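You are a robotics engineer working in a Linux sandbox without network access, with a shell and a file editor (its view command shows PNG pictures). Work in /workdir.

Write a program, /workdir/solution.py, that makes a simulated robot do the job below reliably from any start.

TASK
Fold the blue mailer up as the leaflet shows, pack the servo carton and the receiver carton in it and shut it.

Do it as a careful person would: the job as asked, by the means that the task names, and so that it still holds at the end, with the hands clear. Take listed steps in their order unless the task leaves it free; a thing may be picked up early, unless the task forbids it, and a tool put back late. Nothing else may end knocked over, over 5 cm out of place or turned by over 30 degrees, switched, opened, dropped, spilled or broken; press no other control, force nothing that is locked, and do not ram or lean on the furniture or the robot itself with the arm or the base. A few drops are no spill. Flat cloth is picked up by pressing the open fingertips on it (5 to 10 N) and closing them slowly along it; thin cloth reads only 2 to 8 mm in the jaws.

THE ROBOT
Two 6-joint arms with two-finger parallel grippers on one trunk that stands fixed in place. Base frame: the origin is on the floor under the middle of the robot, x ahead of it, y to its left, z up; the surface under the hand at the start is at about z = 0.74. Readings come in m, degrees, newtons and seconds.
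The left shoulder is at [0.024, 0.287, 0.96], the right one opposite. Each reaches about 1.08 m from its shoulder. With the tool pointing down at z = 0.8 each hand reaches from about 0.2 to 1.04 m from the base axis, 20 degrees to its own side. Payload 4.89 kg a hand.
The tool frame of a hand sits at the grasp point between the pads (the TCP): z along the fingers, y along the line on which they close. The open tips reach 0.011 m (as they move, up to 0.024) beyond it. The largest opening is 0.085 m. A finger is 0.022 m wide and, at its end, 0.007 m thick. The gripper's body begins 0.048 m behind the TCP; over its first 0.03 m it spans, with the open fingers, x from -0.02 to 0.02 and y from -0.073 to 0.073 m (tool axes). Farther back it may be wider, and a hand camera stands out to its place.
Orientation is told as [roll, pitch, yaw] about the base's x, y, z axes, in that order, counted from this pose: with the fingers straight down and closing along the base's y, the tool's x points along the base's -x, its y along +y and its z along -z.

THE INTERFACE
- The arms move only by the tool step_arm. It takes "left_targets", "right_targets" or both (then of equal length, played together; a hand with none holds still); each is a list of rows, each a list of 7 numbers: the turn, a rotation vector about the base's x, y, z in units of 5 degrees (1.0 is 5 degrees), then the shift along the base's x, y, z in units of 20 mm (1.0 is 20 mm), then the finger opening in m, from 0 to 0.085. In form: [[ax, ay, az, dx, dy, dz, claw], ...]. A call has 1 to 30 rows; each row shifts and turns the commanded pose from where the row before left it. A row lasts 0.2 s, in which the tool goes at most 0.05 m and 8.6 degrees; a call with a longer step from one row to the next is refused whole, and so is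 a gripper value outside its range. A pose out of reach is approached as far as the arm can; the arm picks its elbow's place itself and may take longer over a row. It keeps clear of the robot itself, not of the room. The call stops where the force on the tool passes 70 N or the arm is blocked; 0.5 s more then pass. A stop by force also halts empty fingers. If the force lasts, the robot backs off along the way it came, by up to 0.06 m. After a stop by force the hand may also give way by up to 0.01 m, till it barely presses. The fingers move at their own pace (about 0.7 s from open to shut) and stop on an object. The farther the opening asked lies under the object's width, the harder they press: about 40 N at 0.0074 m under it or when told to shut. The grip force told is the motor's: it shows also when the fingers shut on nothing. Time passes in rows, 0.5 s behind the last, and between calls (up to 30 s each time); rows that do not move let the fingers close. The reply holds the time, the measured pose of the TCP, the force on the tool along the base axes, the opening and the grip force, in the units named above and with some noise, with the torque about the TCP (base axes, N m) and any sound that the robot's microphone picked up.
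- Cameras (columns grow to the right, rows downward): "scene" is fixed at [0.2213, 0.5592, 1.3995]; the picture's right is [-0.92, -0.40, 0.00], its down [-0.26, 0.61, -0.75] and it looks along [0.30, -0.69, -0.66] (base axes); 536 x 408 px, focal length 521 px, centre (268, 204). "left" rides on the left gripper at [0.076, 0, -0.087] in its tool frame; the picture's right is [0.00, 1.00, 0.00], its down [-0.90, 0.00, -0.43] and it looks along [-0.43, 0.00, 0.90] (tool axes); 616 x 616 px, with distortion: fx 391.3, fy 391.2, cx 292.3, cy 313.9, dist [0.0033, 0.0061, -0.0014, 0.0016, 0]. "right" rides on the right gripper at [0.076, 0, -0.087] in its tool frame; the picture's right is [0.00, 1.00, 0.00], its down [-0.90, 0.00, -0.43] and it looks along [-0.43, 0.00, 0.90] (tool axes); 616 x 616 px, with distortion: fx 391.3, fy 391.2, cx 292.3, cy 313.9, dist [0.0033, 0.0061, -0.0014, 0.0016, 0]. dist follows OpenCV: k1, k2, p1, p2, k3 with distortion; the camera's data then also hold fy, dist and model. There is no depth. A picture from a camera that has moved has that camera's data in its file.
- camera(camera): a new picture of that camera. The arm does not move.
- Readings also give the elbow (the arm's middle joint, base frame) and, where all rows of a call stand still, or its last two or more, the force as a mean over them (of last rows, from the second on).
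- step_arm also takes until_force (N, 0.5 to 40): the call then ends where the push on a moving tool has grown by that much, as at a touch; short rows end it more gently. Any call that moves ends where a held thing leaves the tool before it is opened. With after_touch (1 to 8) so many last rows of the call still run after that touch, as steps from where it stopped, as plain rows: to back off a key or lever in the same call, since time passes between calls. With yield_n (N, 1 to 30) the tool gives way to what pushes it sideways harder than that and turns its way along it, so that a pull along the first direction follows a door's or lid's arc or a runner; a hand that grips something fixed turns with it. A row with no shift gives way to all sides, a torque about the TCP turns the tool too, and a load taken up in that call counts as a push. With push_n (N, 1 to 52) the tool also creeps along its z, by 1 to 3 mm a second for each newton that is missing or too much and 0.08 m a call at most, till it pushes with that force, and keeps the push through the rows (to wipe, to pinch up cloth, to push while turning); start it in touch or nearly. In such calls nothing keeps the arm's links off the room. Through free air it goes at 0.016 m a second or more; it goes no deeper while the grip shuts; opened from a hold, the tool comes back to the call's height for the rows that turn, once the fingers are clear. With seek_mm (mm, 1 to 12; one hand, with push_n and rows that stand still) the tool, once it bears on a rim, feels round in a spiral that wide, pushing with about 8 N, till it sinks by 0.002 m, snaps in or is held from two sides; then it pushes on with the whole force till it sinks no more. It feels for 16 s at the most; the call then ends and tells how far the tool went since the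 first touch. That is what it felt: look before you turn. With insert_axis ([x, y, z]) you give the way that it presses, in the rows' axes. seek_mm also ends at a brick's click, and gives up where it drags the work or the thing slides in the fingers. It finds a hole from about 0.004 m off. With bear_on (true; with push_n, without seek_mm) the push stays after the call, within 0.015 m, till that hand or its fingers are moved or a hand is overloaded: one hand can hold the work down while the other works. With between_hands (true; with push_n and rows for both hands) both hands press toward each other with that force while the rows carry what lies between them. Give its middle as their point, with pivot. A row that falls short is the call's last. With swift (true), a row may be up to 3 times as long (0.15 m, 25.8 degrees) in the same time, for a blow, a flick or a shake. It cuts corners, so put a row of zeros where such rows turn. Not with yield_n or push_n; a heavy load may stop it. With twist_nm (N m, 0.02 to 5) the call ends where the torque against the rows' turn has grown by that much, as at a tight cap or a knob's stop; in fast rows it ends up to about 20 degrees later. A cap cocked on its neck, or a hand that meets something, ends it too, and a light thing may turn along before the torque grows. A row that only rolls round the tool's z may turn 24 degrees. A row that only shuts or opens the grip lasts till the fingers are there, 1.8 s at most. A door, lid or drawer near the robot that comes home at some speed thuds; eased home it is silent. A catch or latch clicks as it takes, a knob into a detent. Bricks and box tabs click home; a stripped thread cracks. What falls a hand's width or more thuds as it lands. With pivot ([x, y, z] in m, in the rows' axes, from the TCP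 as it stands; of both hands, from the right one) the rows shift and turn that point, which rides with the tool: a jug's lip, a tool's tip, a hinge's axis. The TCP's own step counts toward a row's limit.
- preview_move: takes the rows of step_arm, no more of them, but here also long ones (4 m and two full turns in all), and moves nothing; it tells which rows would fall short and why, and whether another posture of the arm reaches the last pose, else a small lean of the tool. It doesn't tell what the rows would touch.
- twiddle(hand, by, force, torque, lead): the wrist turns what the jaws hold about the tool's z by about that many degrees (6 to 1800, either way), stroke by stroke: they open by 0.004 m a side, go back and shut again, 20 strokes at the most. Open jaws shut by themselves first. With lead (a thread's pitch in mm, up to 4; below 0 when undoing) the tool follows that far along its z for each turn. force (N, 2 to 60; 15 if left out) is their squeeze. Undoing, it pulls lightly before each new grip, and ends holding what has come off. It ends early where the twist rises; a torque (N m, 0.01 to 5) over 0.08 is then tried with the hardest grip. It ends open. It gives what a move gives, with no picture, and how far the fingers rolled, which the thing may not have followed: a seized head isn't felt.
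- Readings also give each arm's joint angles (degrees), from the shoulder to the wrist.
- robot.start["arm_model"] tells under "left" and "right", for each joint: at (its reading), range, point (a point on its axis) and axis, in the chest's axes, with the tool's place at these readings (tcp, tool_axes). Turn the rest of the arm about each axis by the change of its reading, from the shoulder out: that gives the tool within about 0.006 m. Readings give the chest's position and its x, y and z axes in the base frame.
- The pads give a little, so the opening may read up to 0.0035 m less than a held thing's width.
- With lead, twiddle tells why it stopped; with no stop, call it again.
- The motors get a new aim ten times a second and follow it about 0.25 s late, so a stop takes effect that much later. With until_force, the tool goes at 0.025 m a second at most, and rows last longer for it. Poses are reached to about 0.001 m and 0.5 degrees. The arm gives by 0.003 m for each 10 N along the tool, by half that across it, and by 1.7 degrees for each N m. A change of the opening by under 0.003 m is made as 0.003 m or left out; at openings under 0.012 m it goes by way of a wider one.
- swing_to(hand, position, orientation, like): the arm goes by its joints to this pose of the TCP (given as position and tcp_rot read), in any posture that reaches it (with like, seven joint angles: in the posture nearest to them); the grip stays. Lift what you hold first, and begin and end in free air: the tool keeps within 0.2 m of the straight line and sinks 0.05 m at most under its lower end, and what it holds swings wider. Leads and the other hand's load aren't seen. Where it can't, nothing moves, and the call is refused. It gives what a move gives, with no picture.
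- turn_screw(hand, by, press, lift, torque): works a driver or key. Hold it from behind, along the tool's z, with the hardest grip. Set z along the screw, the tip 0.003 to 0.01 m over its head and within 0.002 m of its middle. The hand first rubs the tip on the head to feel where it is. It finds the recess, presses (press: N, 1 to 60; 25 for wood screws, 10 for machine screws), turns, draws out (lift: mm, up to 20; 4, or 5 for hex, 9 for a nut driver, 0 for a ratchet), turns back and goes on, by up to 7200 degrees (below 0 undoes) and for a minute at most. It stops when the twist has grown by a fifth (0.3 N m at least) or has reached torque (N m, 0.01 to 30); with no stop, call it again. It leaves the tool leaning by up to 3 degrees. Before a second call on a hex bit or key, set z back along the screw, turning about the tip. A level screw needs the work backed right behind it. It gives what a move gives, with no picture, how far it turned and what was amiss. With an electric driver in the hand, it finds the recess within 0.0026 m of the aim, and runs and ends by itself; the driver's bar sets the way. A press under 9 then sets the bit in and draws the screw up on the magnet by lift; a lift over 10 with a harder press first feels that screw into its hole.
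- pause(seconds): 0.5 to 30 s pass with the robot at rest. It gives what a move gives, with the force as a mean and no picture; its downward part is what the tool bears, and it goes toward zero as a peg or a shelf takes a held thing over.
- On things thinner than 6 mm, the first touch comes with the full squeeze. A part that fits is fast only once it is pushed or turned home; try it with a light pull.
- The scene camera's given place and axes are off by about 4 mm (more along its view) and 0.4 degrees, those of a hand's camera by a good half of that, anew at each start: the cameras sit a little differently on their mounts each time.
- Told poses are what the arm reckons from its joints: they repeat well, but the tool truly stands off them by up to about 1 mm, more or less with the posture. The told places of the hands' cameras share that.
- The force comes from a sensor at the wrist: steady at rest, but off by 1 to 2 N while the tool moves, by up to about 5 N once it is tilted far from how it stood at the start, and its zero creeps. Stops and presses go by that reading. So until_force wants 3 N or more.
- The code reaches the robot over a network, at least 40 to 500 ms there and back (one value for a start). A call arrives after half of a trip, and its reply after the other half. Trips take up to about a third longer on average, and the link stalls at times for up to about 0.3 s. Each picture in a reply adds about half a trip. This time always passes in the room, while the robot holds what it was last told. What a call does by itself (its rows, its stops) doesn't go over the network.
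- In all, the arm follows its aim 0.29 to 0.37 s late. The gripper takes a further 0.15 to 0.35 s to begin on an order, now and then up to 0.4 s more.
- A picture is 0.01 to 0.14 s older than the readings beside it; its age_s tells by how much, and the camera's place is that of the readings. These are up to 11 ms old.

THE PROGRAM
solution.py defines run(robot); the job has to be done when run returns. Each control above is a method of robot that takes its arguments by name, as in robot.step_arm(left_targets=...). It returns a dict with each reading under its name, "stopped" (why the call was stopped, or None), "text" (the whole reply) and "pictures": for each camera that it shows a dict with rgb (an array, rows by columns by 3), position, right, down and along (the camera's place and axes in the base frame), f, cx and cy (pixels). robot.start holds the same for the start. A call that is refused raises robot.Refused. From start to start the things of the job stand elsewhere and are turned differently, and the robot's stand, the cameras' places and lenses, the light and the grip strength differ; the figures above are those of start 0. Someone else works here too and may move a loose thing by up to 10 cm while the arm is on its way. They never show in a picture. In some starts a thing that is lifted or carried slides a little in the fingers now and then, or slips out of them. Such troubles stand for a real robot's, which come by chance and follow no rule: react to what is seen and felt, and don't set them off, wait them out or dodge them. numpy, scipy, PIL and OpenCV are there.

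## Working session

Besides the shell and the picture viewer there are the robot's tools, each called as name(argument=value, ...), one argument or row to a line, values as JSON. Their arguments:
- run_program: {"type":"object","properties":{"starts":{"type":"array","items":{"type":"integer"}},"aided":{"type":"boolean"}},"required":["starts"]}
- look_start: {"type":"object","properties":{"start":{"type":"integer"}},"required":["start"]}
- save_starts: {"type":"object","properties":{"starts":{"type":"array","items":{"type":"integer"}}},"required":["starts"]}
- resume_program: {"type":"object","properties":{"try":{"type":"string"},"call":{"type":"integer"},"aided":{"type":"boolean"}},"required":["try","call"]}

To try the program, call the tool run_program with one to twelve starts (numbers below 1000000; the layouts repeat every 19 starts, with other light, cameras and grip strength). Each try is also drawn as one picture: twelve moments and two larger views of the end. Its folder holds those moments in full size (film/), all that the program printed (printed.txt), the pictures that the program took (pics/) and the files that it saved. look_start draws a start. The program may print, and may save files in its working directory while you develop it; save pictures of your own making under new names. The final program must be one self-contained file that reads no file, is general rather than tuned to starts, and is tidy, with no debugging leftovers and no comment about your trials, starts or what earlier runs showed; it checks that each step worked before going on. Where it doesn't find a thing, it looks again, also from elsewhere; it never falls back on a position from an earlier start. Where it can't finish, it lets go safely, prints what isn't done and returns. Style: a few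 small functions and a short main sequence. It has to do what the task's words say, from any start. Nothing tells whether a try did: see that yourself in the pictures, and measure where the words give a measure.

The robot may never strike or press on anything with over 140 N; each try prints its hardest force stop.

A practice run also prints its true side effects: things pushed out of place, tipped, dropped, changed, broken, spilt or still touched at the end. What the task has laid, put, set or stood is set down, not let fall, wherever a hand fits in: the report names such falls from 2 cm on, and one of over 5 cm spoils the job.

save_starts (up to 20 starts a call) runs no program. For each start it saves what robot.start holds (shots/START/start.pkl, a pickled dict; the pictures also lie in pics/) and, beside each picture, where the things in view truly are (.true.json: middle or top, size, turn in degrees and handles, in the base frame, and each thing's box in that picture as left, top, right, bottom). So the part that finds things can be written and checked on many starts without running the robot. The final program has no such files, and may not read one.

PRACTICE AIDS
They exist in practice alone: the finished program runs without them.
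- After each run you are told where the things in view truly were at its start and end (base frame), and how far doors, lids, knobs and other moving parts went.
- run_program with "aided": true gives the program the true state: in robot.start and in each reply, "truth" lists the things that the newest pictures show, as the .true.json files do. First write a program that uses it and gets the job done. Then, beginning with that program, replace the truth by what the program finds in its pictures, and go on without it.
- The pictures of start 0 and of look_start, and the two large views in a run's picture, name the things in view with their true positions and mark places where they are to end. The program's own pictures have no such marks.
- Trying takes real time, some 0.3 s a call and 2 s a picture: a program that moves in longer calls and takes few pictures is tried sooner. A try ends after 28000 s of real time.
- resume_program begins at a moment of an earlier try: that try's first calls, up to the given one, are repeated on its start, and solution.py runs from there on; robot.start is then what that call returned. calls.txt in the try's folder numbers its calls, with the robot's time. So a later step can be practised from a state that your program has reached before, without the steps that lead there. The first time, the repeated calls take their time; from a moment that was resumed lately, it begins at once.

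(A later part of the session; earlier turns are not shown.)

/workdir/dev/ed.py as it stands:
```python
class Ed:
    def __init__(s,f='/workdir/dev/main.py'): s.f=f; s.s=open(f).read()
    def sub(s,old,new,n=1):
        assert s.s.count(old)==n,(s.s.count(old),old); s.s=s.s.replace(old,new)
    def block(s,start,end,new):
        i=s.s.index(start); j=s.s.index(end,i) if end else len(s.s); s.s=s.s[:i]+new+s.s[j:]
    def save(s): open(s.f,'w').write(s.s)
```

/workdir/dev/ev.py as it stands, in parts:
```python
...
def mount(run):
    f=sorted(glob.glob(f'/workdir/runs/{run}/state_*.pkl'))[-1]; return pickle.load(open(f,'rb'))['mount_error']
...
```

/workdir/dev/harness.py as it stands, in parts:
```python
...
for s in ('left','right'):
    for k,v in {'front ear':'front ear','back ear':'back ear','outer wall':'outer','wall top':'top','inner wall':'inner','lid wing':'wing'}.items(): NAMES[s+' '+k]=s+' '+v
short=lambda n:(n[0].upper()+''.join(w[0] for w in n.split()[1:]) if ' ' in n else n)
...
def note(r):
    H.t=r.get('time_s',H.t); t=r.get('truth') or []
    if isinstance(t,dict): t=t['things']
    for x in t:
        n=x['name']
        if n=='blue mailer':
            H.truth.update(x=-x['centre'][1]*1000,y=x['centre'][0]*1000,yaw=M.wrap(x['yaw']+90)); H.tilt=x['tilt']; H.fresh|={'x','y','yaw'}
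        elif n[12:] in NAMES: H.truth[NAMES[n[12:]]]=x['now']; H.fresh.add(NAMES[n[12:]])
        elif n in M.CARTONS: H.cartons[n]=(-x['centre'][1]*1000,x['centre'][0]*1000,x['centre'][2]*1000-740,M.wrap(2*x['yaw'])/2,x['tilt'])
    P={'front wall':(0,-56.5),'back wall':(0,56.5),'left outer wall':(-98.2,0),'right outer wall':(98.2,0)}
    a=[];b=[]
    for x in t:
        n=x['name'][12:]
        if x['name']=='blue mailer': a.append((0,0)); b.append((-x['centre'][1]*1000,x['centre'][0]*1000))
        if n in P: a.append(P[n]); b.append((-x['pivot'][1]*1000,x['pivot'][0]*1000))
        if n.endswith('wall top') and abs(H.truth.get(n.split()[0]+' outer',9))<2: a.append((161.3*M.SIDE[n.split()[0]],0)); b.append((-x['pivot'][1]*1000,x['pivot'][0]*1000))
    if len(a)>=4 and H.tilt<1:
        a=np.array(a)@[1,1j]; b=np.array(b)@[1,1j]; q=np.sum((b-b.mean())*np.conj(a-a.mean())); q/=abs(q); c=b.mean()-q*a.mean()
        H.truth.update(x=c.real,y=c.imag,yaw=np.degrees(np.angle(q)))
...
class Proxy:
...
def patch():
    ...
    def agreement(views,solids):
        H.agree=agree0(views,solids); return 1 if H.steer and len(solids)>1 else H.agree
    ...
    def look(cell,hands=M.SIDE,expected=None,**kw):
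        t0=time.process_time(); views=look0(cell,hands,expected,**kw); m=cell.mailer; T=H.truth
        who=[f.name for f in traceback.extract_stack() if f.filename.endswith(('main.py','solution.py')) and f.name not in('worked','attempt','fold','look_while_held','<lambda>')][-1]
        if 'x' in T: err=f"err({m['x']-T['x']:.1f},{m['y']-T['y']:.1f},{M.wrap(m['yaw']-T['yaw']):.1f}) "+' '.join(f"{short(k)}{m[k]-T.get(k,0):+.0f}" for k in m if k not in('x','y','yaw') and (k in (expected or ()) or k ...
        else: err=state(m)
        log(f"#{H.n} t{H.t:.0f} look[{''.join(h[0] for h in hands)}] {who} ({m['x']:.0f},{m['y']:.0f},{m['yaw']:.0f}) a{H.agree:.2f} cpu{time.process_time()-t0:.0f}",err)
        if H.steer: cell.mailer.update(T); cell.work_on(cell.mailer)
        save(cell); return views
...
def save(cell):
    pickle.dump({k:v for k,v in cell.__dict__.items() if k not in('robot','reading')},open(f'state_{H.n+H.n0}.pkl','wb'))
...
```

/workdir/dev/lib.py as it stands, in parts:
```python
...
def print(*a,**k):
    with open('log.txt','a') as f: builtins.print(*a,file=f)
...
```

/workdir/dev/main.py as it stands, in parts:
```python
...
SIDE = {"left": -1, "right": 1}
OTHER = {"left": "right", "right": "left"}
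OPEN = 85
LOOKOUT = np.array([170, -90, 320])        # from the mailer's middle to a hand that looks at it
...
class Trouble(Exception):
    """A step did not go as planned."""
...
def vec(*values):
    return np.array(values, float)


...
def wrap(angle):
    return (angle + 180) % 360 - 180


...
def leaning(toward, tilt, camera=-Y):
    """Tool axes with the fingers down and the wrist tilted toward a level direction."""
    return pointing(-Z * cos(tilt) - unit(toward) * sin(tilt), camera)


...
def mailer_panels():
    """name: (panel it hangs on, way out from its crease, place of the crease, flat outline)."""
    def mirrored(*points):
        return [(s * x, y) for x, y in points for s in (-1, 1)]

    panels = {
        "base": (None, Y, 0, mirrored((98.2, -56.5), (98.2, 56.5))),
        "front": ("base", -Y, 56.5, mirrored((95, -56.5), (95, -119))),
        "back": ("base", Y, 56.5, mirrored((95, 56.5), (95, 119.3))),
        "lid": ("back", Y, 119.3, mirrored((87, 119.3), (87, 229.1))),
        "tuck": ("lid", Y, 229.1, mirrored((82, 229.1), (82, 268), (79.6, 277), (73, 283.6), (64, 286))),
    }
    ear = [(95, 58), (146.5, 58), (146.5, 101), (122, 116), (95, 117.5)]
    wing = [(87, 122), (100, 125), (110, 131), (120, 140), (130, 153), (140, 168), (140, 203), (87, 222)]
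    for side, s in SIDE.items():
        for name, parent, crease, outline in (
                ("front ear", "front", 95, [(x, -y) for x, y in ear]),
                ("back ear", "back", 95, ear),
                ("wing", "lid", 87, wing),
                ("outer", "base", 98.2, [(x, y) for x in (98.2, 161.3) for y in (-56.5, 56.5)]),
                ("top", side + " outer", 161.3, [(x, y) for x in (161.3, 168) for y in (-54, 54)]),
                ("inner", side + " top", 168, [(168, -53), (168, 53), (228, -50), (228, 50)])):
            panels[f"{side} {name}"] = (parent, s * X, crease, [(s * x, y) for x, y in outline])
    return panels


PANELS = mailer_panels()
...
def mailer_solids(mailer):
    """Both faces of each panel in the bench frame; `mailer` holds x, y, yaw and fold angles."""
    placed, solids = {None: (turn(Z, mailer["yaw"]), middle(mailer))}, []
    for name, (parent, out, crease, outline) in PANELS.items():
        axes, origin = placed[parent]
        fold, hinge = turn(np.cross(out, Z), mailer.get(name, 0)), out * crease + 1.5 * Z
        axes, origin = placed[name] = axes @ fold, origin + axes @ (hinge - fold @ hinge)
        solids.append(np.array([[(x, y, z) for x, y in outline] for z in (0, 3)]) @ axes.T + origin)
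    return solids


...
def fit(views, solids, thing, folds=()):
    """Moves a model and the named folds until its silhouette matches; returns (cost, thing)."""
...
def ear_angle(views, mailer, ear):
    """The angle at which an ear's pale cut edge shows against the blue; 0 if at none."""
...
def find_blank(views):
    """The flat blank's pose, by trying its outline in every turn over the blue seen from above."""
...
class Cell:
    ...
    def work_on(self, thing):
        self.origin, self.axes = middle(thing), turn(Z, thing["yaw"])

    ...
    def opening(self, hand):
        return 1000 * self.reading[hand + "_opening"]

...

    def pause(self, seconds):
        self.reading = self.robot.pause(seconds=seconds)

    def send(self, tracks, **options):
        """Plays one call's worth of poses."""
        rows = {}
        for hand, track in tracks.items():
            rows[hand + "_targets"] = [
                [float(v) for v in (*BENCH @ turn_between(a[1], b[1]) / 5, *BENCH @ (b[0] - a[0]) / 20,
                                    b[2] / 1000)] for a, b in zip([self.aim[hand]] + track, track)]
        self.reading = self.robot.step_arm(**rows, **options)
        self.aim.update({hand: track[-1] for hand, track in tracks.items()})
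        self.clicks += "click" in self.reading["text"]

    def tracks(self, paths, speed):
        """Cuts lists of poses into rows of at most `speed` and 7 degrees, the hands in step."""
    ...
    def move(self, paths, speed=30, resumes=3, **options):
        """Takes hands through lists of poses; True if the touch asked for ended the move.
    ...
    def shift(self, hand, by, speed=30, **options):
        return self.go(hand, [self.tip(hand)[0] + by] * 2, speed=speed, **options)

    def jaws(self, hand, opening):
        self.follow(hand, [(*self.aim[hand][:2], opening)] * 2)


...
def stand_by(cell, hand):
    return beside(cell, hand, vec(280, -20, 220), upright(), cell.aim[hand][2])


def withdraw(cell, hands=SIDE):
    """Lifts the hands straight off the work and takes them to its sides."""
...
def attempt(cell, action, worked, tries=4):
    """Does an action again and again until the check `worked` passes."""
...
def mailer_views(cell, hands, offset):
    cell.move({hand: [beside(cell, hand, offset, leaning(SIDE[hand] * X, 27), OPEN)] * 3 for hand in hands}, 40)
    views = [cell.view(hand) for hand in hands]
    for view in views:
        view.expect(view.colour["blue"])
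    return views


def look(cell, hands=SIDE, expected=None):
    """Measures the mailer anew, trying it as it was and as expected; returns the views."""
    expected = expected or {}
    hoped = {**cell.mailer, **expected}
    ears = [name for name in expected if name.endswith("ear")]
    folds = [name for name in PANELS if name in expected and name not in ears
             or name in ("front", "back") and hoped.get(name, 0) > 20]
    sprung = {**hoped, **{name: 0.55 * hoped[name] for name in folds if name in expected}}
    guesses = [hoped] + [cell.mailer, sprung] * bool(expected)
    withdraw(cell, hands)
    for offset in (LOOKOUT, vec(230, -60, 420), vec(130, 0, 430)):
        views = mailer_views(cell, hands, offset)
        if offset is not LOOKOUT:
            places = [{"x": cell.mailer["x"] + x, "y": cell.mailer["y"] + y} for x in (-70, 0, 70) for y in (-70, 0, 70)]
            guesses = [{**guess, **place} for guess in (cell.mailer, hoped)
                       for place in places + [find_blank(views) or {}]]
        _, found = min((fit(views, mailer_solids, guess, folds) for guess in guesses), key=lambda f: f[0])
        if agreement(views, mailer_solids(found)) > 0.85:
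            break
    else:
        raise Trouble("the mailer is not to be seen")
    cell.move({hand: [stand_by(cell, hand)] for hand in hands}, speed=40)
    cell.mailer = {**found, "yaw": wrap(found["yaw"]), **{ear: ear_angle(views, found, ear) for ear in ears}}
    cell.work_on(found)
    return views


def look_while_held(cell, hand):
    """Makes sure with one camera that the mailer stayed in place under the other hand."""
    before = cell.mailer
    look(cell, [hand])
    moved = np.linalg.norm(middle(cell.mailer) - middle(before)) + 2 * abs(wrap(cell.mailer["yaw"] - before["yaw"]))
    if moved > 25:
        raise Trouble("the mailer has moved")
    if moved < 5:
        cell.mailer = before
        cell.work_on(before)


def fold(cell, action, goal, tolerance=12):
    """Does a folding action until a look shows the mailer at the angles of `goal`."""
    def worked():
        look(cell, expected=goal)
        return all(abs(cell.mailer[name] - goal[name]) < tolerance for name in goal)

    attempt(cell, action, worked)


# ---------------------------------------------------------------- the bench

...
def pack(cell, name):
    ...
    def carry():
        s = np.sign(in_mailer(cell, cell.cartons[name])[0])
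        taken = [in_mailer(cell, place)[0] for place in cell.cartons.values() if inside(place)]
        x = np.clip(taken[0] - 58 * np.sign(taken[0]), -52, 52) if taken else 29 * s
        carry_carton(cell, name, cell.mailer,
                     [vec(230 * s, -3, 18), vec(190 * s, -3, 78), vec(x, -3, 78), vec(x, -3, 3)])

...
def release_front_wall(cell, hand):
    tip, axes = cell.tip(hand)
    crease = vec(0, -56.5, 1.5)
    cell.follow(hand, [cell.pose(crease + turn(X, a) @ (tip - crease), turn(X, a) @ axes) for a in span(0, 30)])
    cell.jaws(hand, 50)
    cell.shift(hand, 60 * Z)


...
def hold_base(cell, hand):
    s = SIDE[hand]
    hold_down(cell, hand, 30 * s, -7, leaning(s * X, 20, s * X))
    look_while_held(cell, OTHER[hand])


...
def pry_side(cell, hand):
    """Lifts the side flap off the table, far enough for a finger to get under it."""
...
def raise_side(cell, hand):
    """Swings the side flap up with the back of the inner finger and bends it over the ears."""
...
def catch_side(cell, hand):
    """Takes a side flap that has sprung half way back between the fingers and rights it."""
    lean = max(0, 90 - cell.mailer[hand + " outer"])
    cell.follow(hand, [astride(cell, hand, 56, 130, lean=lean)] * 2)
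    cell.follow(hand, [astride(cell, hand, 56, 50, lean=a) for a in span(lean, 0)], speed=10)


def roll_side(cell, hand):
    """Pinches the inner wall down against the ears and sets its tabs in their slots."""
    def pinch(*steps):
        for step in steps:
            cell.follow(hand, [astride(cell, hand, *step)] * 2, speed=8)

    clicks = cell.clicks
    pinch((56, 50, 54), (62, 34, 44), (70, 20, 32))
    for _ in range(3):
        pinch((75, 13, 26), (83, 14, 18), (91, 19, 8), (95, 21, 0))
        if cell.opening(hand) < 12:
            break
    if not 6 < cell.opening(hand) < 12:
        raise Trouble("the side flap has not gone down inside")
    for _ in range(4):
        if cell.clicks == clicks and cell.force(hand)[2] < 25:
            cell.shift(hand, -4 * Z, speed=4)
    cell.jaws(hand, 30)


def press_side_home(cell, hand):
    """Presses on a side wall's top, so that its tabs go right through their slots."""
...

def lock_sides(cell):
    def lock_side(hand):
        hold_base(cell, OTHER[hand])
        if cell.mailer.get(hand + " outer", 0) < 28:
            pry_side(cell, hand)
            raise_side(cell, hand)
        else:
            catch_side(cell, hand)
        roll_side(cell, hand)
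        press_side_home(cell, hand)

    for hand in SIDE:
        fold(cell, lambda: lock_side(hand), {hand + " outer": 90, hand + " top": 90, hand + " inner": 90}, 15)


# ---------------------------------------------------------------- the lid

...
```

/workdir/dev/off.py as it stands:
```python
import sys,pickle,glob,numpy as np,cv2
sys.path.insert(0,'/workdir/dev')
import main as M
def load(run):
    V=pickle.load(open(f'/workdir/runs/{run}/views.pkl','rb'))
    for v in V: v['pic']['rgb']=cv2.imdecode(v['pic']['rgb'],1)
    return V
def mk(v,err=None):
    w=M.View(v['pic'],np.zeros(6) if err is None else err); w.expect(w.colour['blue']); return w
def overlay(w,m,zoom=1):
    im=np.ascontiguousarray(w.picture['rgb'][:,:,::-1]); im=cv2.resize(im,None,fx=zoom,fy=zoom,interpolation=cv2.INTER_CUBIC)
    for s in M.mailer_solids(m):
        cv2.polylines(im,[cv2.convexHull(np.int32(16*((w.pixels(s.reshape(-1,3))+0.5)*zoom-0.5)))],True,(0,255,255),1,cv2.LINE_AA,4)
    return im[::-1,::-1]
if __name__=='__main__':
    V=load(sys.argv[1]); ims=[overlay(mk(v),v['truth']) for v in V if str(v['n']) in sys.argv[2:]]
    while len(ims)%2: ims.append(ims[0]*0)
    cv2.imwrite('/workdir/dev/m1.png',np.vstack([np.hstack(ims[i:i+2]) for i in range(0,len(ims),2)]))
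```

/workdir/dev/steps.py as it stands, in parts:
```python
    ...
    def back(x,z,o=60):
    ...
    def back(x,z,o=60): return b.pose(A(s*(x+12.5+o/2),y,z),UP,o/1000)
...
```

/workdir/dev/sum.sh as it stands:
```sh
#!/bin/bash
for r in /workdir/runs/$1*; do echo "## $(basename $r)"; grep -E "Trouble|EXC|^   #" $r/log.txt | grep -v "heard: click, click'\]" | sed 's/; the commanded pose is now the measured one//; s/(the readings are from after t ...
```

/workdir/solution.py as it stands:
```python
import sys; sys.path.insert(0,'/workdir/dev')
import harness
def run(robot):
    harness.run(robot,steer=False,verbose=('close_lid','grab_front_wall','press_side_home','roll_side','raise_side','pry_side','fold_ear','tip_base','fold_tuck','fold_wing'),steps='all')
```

```bash
cd /workdir; f(){ sed -E 's/cpu[0-9]+//; s/\[[lr] F[^]]*\]//' | cut -c1-${1:-135}; }; echo "#12"; grep -E "look\[|!!" runs/056_start12/log.txt | sed -n 4,9p | f; echo "#6"; grep -E "^ *#(7[0-9]|8[0-9]|9[01]) " runs/056_start6/log.txt | f 110; grep -E "carton|!!" runs/056_start6/log.txt | tail -12 | f 120; echo "#8,5"; for s in 8 5; do grep -E "look\[lr\] (lock|fold_lid|shut)" runs/056_start$s/log.txt | sed -E 's/ (front|back|Lfe|Lbe|Rfe|Rbe)[=+-][0-9-]+//g; s/look\[lr\] //; s/err\([^)]*\)//' | f; done
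```

```text
#12
#118 t237 look[lr] raise_walls (1,520,-0) a0.86  err(2.0,12.5,-0.0) front+109 back-20 | back=37 front=45
#126 t253 look[r] grab_front_wall (5,491,0) a0.97  err(2.5,-20.0,5.6) front+39 back-20 | back=37 front=45
!! #126 Trouble the mailer has moved in look_while_held
#132 t263 look[lr] raise_walls (3,511,-6) a0.99  err(0.4,-0.8,-0.1) front+1 back+3 | back=37 front=45
#139 t277 look[r] hold_side_flap (4,511,-6) a0.99  err(1.2,-0.8,-0.1) front+1 back+3 | back=37 front=45
#152 t324 look[lr] raise_walls (2,511,-6) a0.99  err(-0.2,0.0,-0.1) front+0 back+1 | back=93 front=45
#6
 #70 meet_edge  r(34.5,-81.0,7.6) F(-0.0,0.1,0.4) o85.3 g0 
 #71 meet_edge  r(34.5,-80.8,2.0) F(0.3,-0.7,3.2) o85.3 g0 
 #72 meet_edge  r(34.2,-76.5,1.7) F(0.3,-2.3,2.7) o85.3 g0 
 #73 press  r(34.5,-75.2,2.0) F(-1.2,-6.2,3.2) o85.3 g0 
 #74 press  r(34.5,-75.1,2.0) F(-1.8,-12.0,3.2) o85.6 g0 
 #75 grab_front_wall  r(34.7,-69.4,26.0) F(0.3,-10.7,-0.3) o85.6 g1 front=23
 #76 grab_front_wall  r(34.5,-80.1,27.8) F(-0.0,0.2,0.7) o85.3 g0 front=5
 #77 meet_edge  r(34.8,-81.2,8.1) F(0.0,-0.5,0.3) o85.3 g0 front=5
 #78 meet_edge  r(34.2,-80.8,2.5) F(-0.5,0.1,2.8) o85.3 g1 front=5
 #79 meet_edge  r(34.8,-75.9,2.2) F(1.4,-1.6,4.0) o85.3 g0 front=5
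 #80 press  r(34.7,-74.2,2.1) F(-0.5,-4.3,2.8) o85.3 g0 front=5
 #81 press  r(34.7,-73.9,2.1) F(-0.3,-8.5,3.8) o85.6 g1 front=5
 #82 press  r(34.7,-73.9,2.0) F(-0.3,-8.4,4.0) o85.6 g1 front=5
 #83 press  r(34.7,-73.8,1.8) F(0.2,-11.9,4.4) o85.6 g1 front=5
 #84 press  r(34.4,-73.6,2.0) F(0.4,-11.8,4.5) o85.6 g1 front=5
 #85 press  r(34.5,-73.7,2.1) F(-0.2,-9.0,4.6) o85.6 g1 front=5
 #86 grab_front_wall  r(34.5,-42.5,52.8) F(-0.3,-3.0,-1.6) o85.3 g0 front=61
 #87 grab_front_wall  r(34.5,-40.5,54.2) F(-0.7,-3.0,-1.7) o85.3 g1 front=63
 #88 grab_front_wall  r(34.5,-30.9,32.1) F(0.1,-3.5,3.1) o85.3 g0 front=73
 #89 grab_front_wall  r(34.3,-54.7,29.3) F(-1.0,2.9,-5.3) o3.2 g15 front=89
#330 servo carton (36, 58, 18) a0.94  err(1.1,0.6,0) true(-430.0,524.0,9.0,0.0,0.0)
   #335 carry>carry_carton ['stopped in row 10 (left hand): the held thing left the tool; the commanded pose is now the 
!! #335 Trouble stopped in row 10 (left hand): the held thing left the tool; the commanded pose is now the measured one 
#343 servo carton (36, 58, 18) a0.94  err(1.1,1.1,-1) true(-341.0,477.0,9.0,2.0,0.0)
#345 servo carton (36, 58, 18) a0.94  err(1.0,1.1,-0) true(-341.0,477.0,9.0,2.0,0.0)
#360 receiver carton (34, 52, 17) a0.97  err(-0.4,0.1,-0) true(340.0,710.0,8.0,0.0,0.0)
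#362 receiver carton (34, 52, 17) a0.98  err(-0.4,0.5,0) true(340.0,710.0,8.0,0.0,0.0)
   #367 carry>carry_carton ['stopped in row 9 (right hand): the held thing left the tool; the commanded pose is now the 
!! #367 Trouble stopped in row 9 (right hand): the held thing left the tool; the commanded pose is now the measured one 
#375 receiver carton (34, 52, 17) a0.96  err(0.5,-0.3,0) true(297.0,617.0,8.0,-1.0,0.0)
#377 receiver carton (34, 52, 17) a0.97  err(0.7,0.4,0) true(297.0,617.0,8.0,-1.0,0.0)
== #390 t808 real464 done pack_cartons
#8,5
#253 t596 lock_sides (-3,550,3) a0.99   Lo+0 Lt-3 Li+4 | Li=86 Lt=93 Lo=90
#308 t701 lock_sides (-2,552,2) a0.99   Ro+1 Rt-31 Ri-40 | Ri=86 Rt=93 Ro=90
#343 t765 lock_sides (-3,553,2) a0.99   Ro+1 Rt-31 Ri-40 | Ri=86 Rt=93 Ro=90
#379 t830 lock_sides (-3,554,2) a0.99   Ro+1 Rt-35 Ri-43 | Ri=86 Rt=93 Ro=90
#415 t897 lock_sides (-3,556,2) a0.99   Ro+0 Rt-3 Ri+4 | Ri=86 Rt=93 Ro=90
#471 t1015 fold_lid_flaps (-1,557,2) a0.96   tuck-3 | tuck=52
#490 t1062 fold_lid_flaps (-1,557,2) a0.95   Lw-0 | Lw=93
#509 t1108 fold_lid_flaps (-0,558,2) a0.95   Rw-1 | Rw=93
#524 t1157 shut (-0,555,2) a0.99   tuck+2 lid-2 | lid=91 tuck=88
#254 t578 lock_sides (-3,569,3) a0.99   Lo+0 Lt-3 Li+4 | Li=86 Lt=93 Lo=90
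#310 t679 lock_sides (-4,572,3) a0.99   Ro+1 Rt-32 Ri-40 | Ri=86 Rt=94 Ro=90
#346 t742 lock_sides (-4,573,3) a0.99   Ro+1 Rt-33 Ri-39 | Ri=86 Rt=93 Ro=90
#382 t804 lock_sides (-3,574,2) a0.99   Ro+0 Rt-3 Ri+4 | Ri=86 Rt=93 Ro=90
#438 t917 fold_lid_flaps (-2,575,2) a0.96   tuck-3 | tuck=52
#457 t962 fold_lid_flaps (-3,575,2) a0.95   Lw-1 | Lw=94
#476 t1007 fold_lid_flaps (-2,575,2) a0.95   Rw-1 | Rw=95
#490 t1053 shut (-3,573,2) a0.99   tuck+2 lid-2 | tuck=88 lid=91
```

```bash
cd /workdir/dev; cat ov.py | head -40; python3 - <<'EOF'
import pickle
V=pickle.load(open('/workdir/runs/056_start12/views.pkl','rb'))
print([(v['n'],v['hand'][0]) for v in V if 100<v['n']<135])
EOF
ls ../runs/056_start12 | grep state_ | tr '\n' ' '; grep -E "^ *#(9[0-9]|10[0-9]|11[0-8]) " ../runs/056_start12/log.txt | sed -E 's/\[[lr] F[^]]*\]//' | cut -c1-120
```

```text
from ev import *
run=sys.argv[1]; V=load(run); errs=mount(run); ims=[]
for v in V:
    if str(v['n']) in sys.argv[2:]:
        w=mk(v,errs[v['hand']]); S=M.mailer_solids(v['truth']); p=w.pixels(np.vstack([s.reshape(-1,3) for s in S])); c=(p.min(0)+p.max(0))/2; h=(p.max(0)-p.min(0)).max()/2+12
        z=700/(2*h); A=np.array([[-z,0,350+z*c[0]],[0,-z,350+z*c[1]]])
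        im=cv2.warpAffine(np.ascontiguousarray(w.picture['rgb'][:,:,::-1]),A,(700,700),flags=cv2.INTER_CUBIC)
        mask=cv2.warpAffine(w.shape,A,(700,700),flags=cv2.INTER_LINEAR)>0.5
        cv2.drawContours(im,cv2.findContours(np.uint8(mask),cv2.RETR_LIST,cv2.CHAIN_APPROX_NONE)[0],-1,(0,0,255),1)
        for f in S:
            near=f[np.linalg.norm(f[:,0]-w.place,axis=1).argmin()]
            cv2.polylines(im,[cv2.convexHull(np.int32(16*(w.pixels(near)@A[:,:2].T+A[:,2])))],True,(0,255,255),1,cv2.LINE_AA,4)
        ims.append(im)
cv2.imwrite('m1.png',np.hstack(ims))
[(110, 'l'), (111, 'r'), (113, 'l'), (114, 'r'), (116, 'l'), (117, 'r'), (125, 'r'), (130, 'l'), (131, 'r')]
state_118.pkl state_126.pkl state_132.pkl state_139.pkl state_152.pkl state_159.pkl state_170.pkl state_178.pkl state_193.pkl state_201.pkl state_21.pkl state_216.pkl state_224.pkl state_275.pkl state_283.pkl state_329.pkl state_347.pkl state_365.pkl state_372.pkl state_386.pkl state_393.pkl state_405.pkl state_412.pkl state_424.pkl state_438.pkl state_55.pkl state_60.pkl state_68.pkl state_92.pkl  #90 mailer_views l(-170.9,-90.0,320.7) F(0.5,1.9,-1.9) o85.3 g0  back=3 front=86
#92 t167 look[l] tip_base (1,427,0) a0.98 cpu0 err(-0.2,0.7,0.0) front+4 | back=3 front=86
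 #93 hold_down l(-54.5,95.2,79.9) F(0.5,1.1,-0.9) o0.0 g30 back=3 front=86
 #94 hold_down l(-54.5,95.5,14.4) F(0.1,0.7,-0.5) o0.0 g30 back=3 front=86
 #95 hold_down l(-54.5,95.4,9.7) F(-0.8,-7.9,48.9) o0.0 g27  back=4 front=86
 #96 press l(-54.5,95.4,9.8) F(0.6,-3.9,29.9) o0.0 g27 back=4 front=86
 #97 press l(-54.5,95.4,9.8) F(-0.2,-4.8,35.2) o0.0 g27 back=4 front=86
 #98 tip_base  r(35.9,64.9,142.8) F(-0.1,-2.3,-8.8) o3.2 g32 lid=6 back=83 front=29
 #99 pause l(-54.3,96.5,11.3) F(0.7,-4.2,39.8) o0.0 g27 r(35.8,65.1,142.8) F(0.2,-1.5,-8.5) o3.2 g32 lid=6 back=83 front
 #100 tip_base  r(34.7,-15.3,120.2) F(-5.7,9.2,-10.9) o2.9 g32 lid=3 back=50 front=36
 #101 tip_base l(-300.0,119.4,150.0) F(0.4,1.0,-1.3) o0.0 g30 back=47 front=40
 #103 tip_base r(35.4,-58.2,33.8) F(-0.5,-0.7,1.5) o2.9 g32 back=39 front=86
#118 t237 look[lr] raise_walls (1,520,-0) a0.86 cpu16 err(2.0,12.5,-0.0) front+109 back-20 | back=37 front=45
```

```bash
cd /workdir/dev; sed -i 's/v\[.truth.\]); p=/v["truth"]); p=/' ov.py; python3 ov.py 056_start12 110 111; python3 - <<'EOF'
import pickle
V=pickle.load(open('/workdir/runs/056_start12/views.pkl','rb'))
for v in V:
    if v['n'] in (110,116,125): print(v['n'],{k:round(x,1) for k,x in v['truth'].items() if abs(x)>0.5})
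print(pickle.load(open('/workdir/runs/056_start12/state_92.pkl','rb'))['mailer'], [pickle.load(open('/workdir/runs/056_start12/state_92.pkl','rb'))[k] for k in ('near_edge','far_edge')])
EOF
```

```text
110 {'x': -1.0, 'y': 507.0, 'left wing': 1.3, 'left back ear': 0.9, 'back': 37.4, 'front': 45.0}
116 {'x': -1.0, 'y': 507.0, 'left wing': 1.3, 'left back ear': 0.9, 'back': 37.4, 'front': 45.0}
125 {'x': np.float64(2.4), 'y': np.float64(511.4), 'yaw': np.float64(-5.6), 'left wing': 1.3, 'left back ear': 0.9, 'back': 37.1, 'front': 45.1}
{'x': np.float64(0.8192460237023227), 'y': np.float64(426.7125598919451), 'yaw': np.float64(0.03905462615534816), 'front': np.float64(90.0518877744393)} [np.float64(310.0), np.float64(785.0)]
```

View /workdir/dev/m1.png

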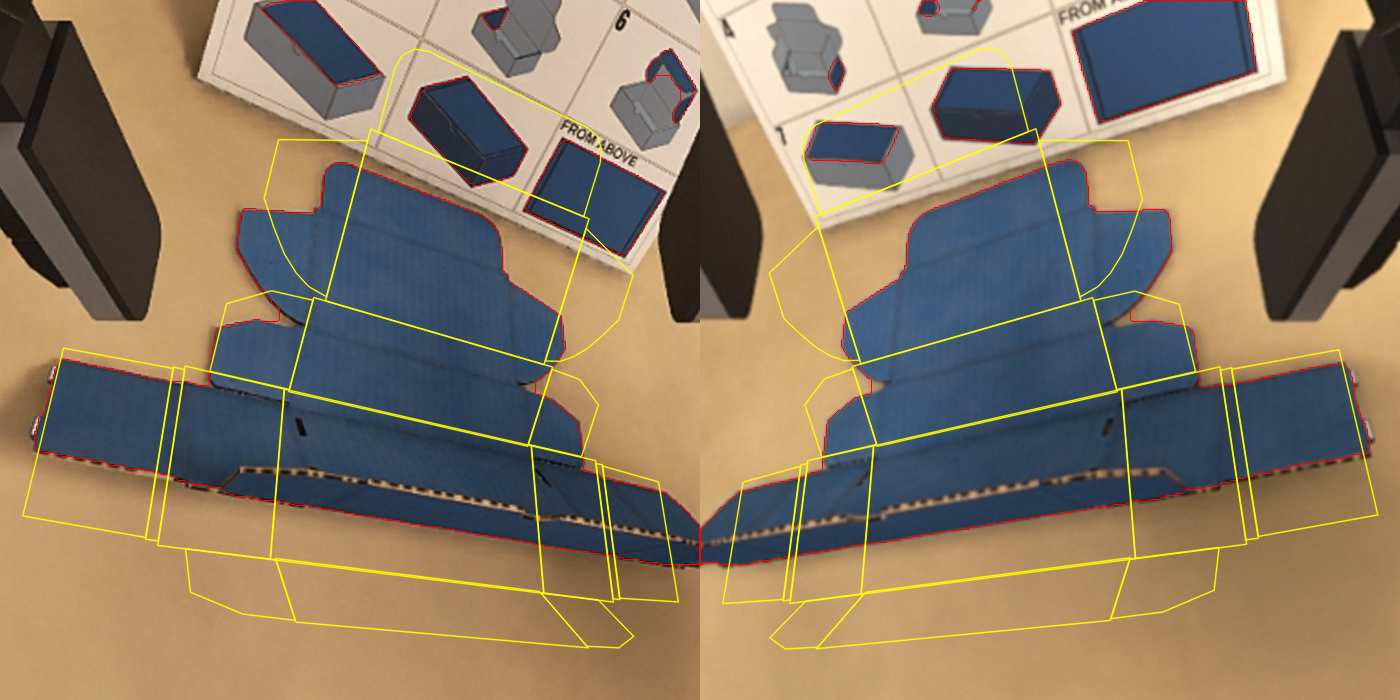

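```bash
cd /workdir/dev; grep -ho "look\[[lr]*\] [a-z_]* ([^)]*) a[0-9.]*" ../runs/05[016]*/log.txt | awk '{print $NF,$2}' | sort | uniq -c | head -6; PYTHONPATH=. python3 - <<'EOF'
from ed import Ed
e=Ed()
e.sub('''    """name: (panel it hangs on, way out from its crease, place of the crease, flat outline)."""
''','''    """name: (panel it hangs on, way out from its crease, place of the crease, flat outline).

    The three panels of a side flap share one fold angle.  The base's own angle is that
    of a blank which has rocked over on its back crease.
    """
''')
e.sub('"base": (None, Y, 0, mirrored','"base": (None, -Y, -56.5, mirrored')
e.sub('''                ("outer", "base", 98.2,''','''                ("side", "base", 98.2,''')
e.sub('''("top", side + " outer", 161.3,''','''("side, top", side + " side", 161.3,''')
e.sub('''("inner", side + " top", 168, [(168, -53), (168, 53), (228, -50), (228, 50)])):''','''("side, inner", side + " side, top", 168, [(168, -53), (168, 53), (228, -50), (228, 50)])):''')
e.sub("mailer.get(name, 0)), out * crease",'mailer.get(name.split(",")[0], 0)), out * crease')
e.block('def look(cell, hands=SIDE','def look_while_held','''def fit_mailer(views, guesses, folds):
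    """The best fit from several guesses; the first one is kept unless another is clearly better."""
    guesses = guesses + [{**guess, "base": guess["back"]} for guess in guesses if 20 < guess.get("back", 0) < 60]
    fits = [fit(views, mailer_solids, guess, folds + ["base"] * ("base" in guess)) for guess in guesses]
    return min(fits, key=lambda f: f[0] * (1 if f is fits[0] else 1.15))[1]


def look(cell, hands=SIDE, expected=None):
    """Measures the mailer anew, trying it as expected, as it was and sprung half way back."""
    expected = expected or {}
    hoped = {**cell.mailer, **expected}
    ears = [name for name in expected if name.endswith("ear")]
    folds = [name for name in PANELS if name in expected and name not in ears
             or name in ("front", "back") and hoped.get(name, 0) > 20]
    sprung = {**hoped, **{name: 0.55 * hoped[name] for name in folds if name in expected}}
    guesses = [hoped, cell.mailer, sprung] if expected else [hoped]
    withdraw(cell, hands)
    for offset in (LOOKOUT, vec(230, -60, 420), vec(130, 0, 430)):
        views = mailer_views(cell, hands, offset)
        places = [{}]
        if offset is not LOOKOUT:
            places += [{"x": hoped["x"] + x, "y": cell.mailer["y"] + y} for x in (-60, 60) for y in (-60, 60)]
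            places += [find_blank(views) or {}]
        found = fit_mailer(views, [{**guess, **place} for place in places for guess in guesses], folds)
        if agreement(views, mailer_solids(found)) > 0.91:
            break
    else:
        raise Trouble("the mailer is not to be seen")
    cell.move({hand: [stand_by(cell, hand)] for hand in hands}, speed=40)
    found.pop("base", None)
    cell.mailer = {**found, "yaw": wrap(found["yaw"]), **{ear: ear_angle(views, found, ear) for ear in ears}}
    cell.work_on(found)
    return views


''')
e.block('def fold(cell, action, goal','# ---------------------------------------------------------------- the bench','''def looks_like(cell, goal, tolerance):
    look(cell, expected=goal)
    return all(abs(cell.mailer[name] - goal[name]) < tolerance for name in goal)


def fold(cell, action, goal, tolerance=12):
    """Does a folding action until a look shows the mailer at the angles of `goal`."""
    attempt(cell, action, lambda: looks_like(cell, goal, tolerance))


''')
e.sub("leaning(SIDE[hand] * X, 27), OPEN)] * 3 for","leaning(SIDE[hand] * X, 27), OPEN)] * 4 for")
e.sub('''    cell.jaws(hand, 50)
    cell.shift(hand, 60 * Z)''','''    cell.jaws(hand, OPEN)
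    cell.shift(hand, 60 * Z)''')
e.sub("[vec(230 * s, -3, 18), vec(190 * s, -3, 78), vec(x, -3, 78), vec(x, -3, 3)])",
      "[vec(230 * s, -3, 18), vec(170 * s, -3, 18), vec(160 * s, -3, 76), vec(x, -3, 76), vec(x, -3, 3)])")
e.sub('cell.mailer[hand + " outer"])','cell.mailer[hand + " side"])')
e.sub('''    for _ in range(3):
        pinch((75, 13, 26), (83, 14, 18), (91, 19, 8), (95, 21, 0))
        if cell.opening(hand) < 12:
            break
    if not 6 < cell.opening(hand) < 12:
''','''    for squeeze in (6, 0, 0):
        pinch((75, 13, 26), (83, 14, 18), *[(95 - squeeze / 2, 18, squeeze)] * 2)
        if cell.opening(hand) < 10.5:
            break
    if not 7.5 < cell.opening(hand) < 12:
''')
e.block('def lock_sides(cell):','# ---------------------------------------------------------------- the lid','''def lock_side(cell, hand):
    hold_base(cell, OTHER[hand])
    if cell.mailer.get(hand + " side", 0) < 28:
        pry_side(cell, hand)
        raise_side(cell, hand)
    else:
        catch_side(cell, hand)
    roll_side(cell, hand)
    press_side_home(cell, hand)


def lock_sides(cell):
    """A side wall is locked when it stands by itself and its tabs were heard to click."""
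    for hand in SIDE:
        clicks = cell.clicks
        attempt(cell, lambda: lock_side(cell, hand),
                lambda: looks_like(cell, {hand + " side": 90}, 12) and cell.clicks > clicks)
        cell.mailer[hand + " side"] = 90


''')
e.sub('''        self.reading = self.robot.pause(seconds=seconds)
''','''        self.take(self.robot.pause(seconds=seconds))
''')
e.sub('''        self.reading = self.robot.step_arm(**rows, **options)
        self.aim.update({hand: track[-1] for hand, track in tracks.items()})
        self.clicks += "click" in self.reading["text"]
''','''        self.take(self.robot.step_arm(**rows, **options))
        self.aim.update({hand: track[-1] for hand, track in tracks.items()})
''')
e.sub('''    def pause(self, seconds):''','''    def take(self, reading):
        self.reading = reading
        self.clicks += "click" in reading["text"]

    def pause(self, seconds):''')
e.save()
e=Ed('/workdir/dev/harness.py')
e.sub("'outer wall':'outer'","'outer wall':'side'")
e.sub("n.split()[0]+' outer',9","n.split()[0]+' side',9")
e.sub("not in('worked','attempt','fold',","not in('worked','looks_like','attempt','fold',")
e.save()
EOF
cat > /tmp/t.py <<'EOF'
from ev import *
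import time
run='056_start12'; V=load(run); errs=mount(run)
vs=[mk(v,errs[v['hand']]) for v in V if v['n'] in (110,111)]
g={'x':0,'y':500,'yaw':0,'front':50,'back':42}
t=time.time(); f=M.fit_mailer(vs,[g],['front','back']); print({k:round(float(x),1) for k,x in f.items()},M.agreement(vs,M.mailer_solids(f)),time.time()-t)
vs=[mk(v,errs[v['hand']]) for v in V if v['n'] in (130,131)]
f=M.fit_mailer(vs,[g],['front','back']); print({k:round(float(x),1) for k,x in f.items()},M.agreement(vs,M.mailer_solids(f)))
EOF
PYTHONPATH=. python3 /tmp/t.py
```

```text
      1 a0.86 raise_walls
      2 a0.93 fold_lid_flaps
      1 a0.94 hold_side_wall
     18 a0.95 fold_lid_flaps
      7 a0.95 hold_side_wall
      4 a0.95 packedTraceback (most recent call last):
  File "/tmp/t.py", line 1, in <module>
    from ev import *
  File "/workdir/dev/ev.py", line 1, in <module>
    from off import *
  File "/workdir/dev/off.py", line 1, in <module>
    import sys,pickle,glob,numpy as np,cv2
ModuleNotFoundError: No module named 'cv2'
```

```bash
cd /workdir/dev; which python3; echo $PYTHONPATH; cp /tmp/t.py t9.py; python3 t9.py
```

```text
/bin/python3
{'x': -0.3, 'y': 494.3, 'yaw': -0.2, 'front': 49.5, 'back': 37.8, 'base': 38.0} 0.9940317 0.7581636905670166
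{'x': 2.6, 'y': 510.6, 'yaw': -5.6, 'front': 45.8, 'back': 40.5} 0.9936187
```

```bash
cd /workdir/dev; cat > t9.py <<'EOF'
from ed import Ed
e=Ed()
e.sub("for offset in (LOOKOUT, vec(230, -60, 420), vec(130, 0, 430)):","for offset, enough in ((LOOKOUT, 0.92), (vec(230, -60, 420), 0.9), (vec(130, 0, 430), 0.86)):")
e.sub("mailer_solids(found)) > 0.91:","mailer_solids(found)) > enough:")
e.save()
EOF
python3 t9.py && python3 -c "import main, harness" && echo ok
```

```text
ok
```

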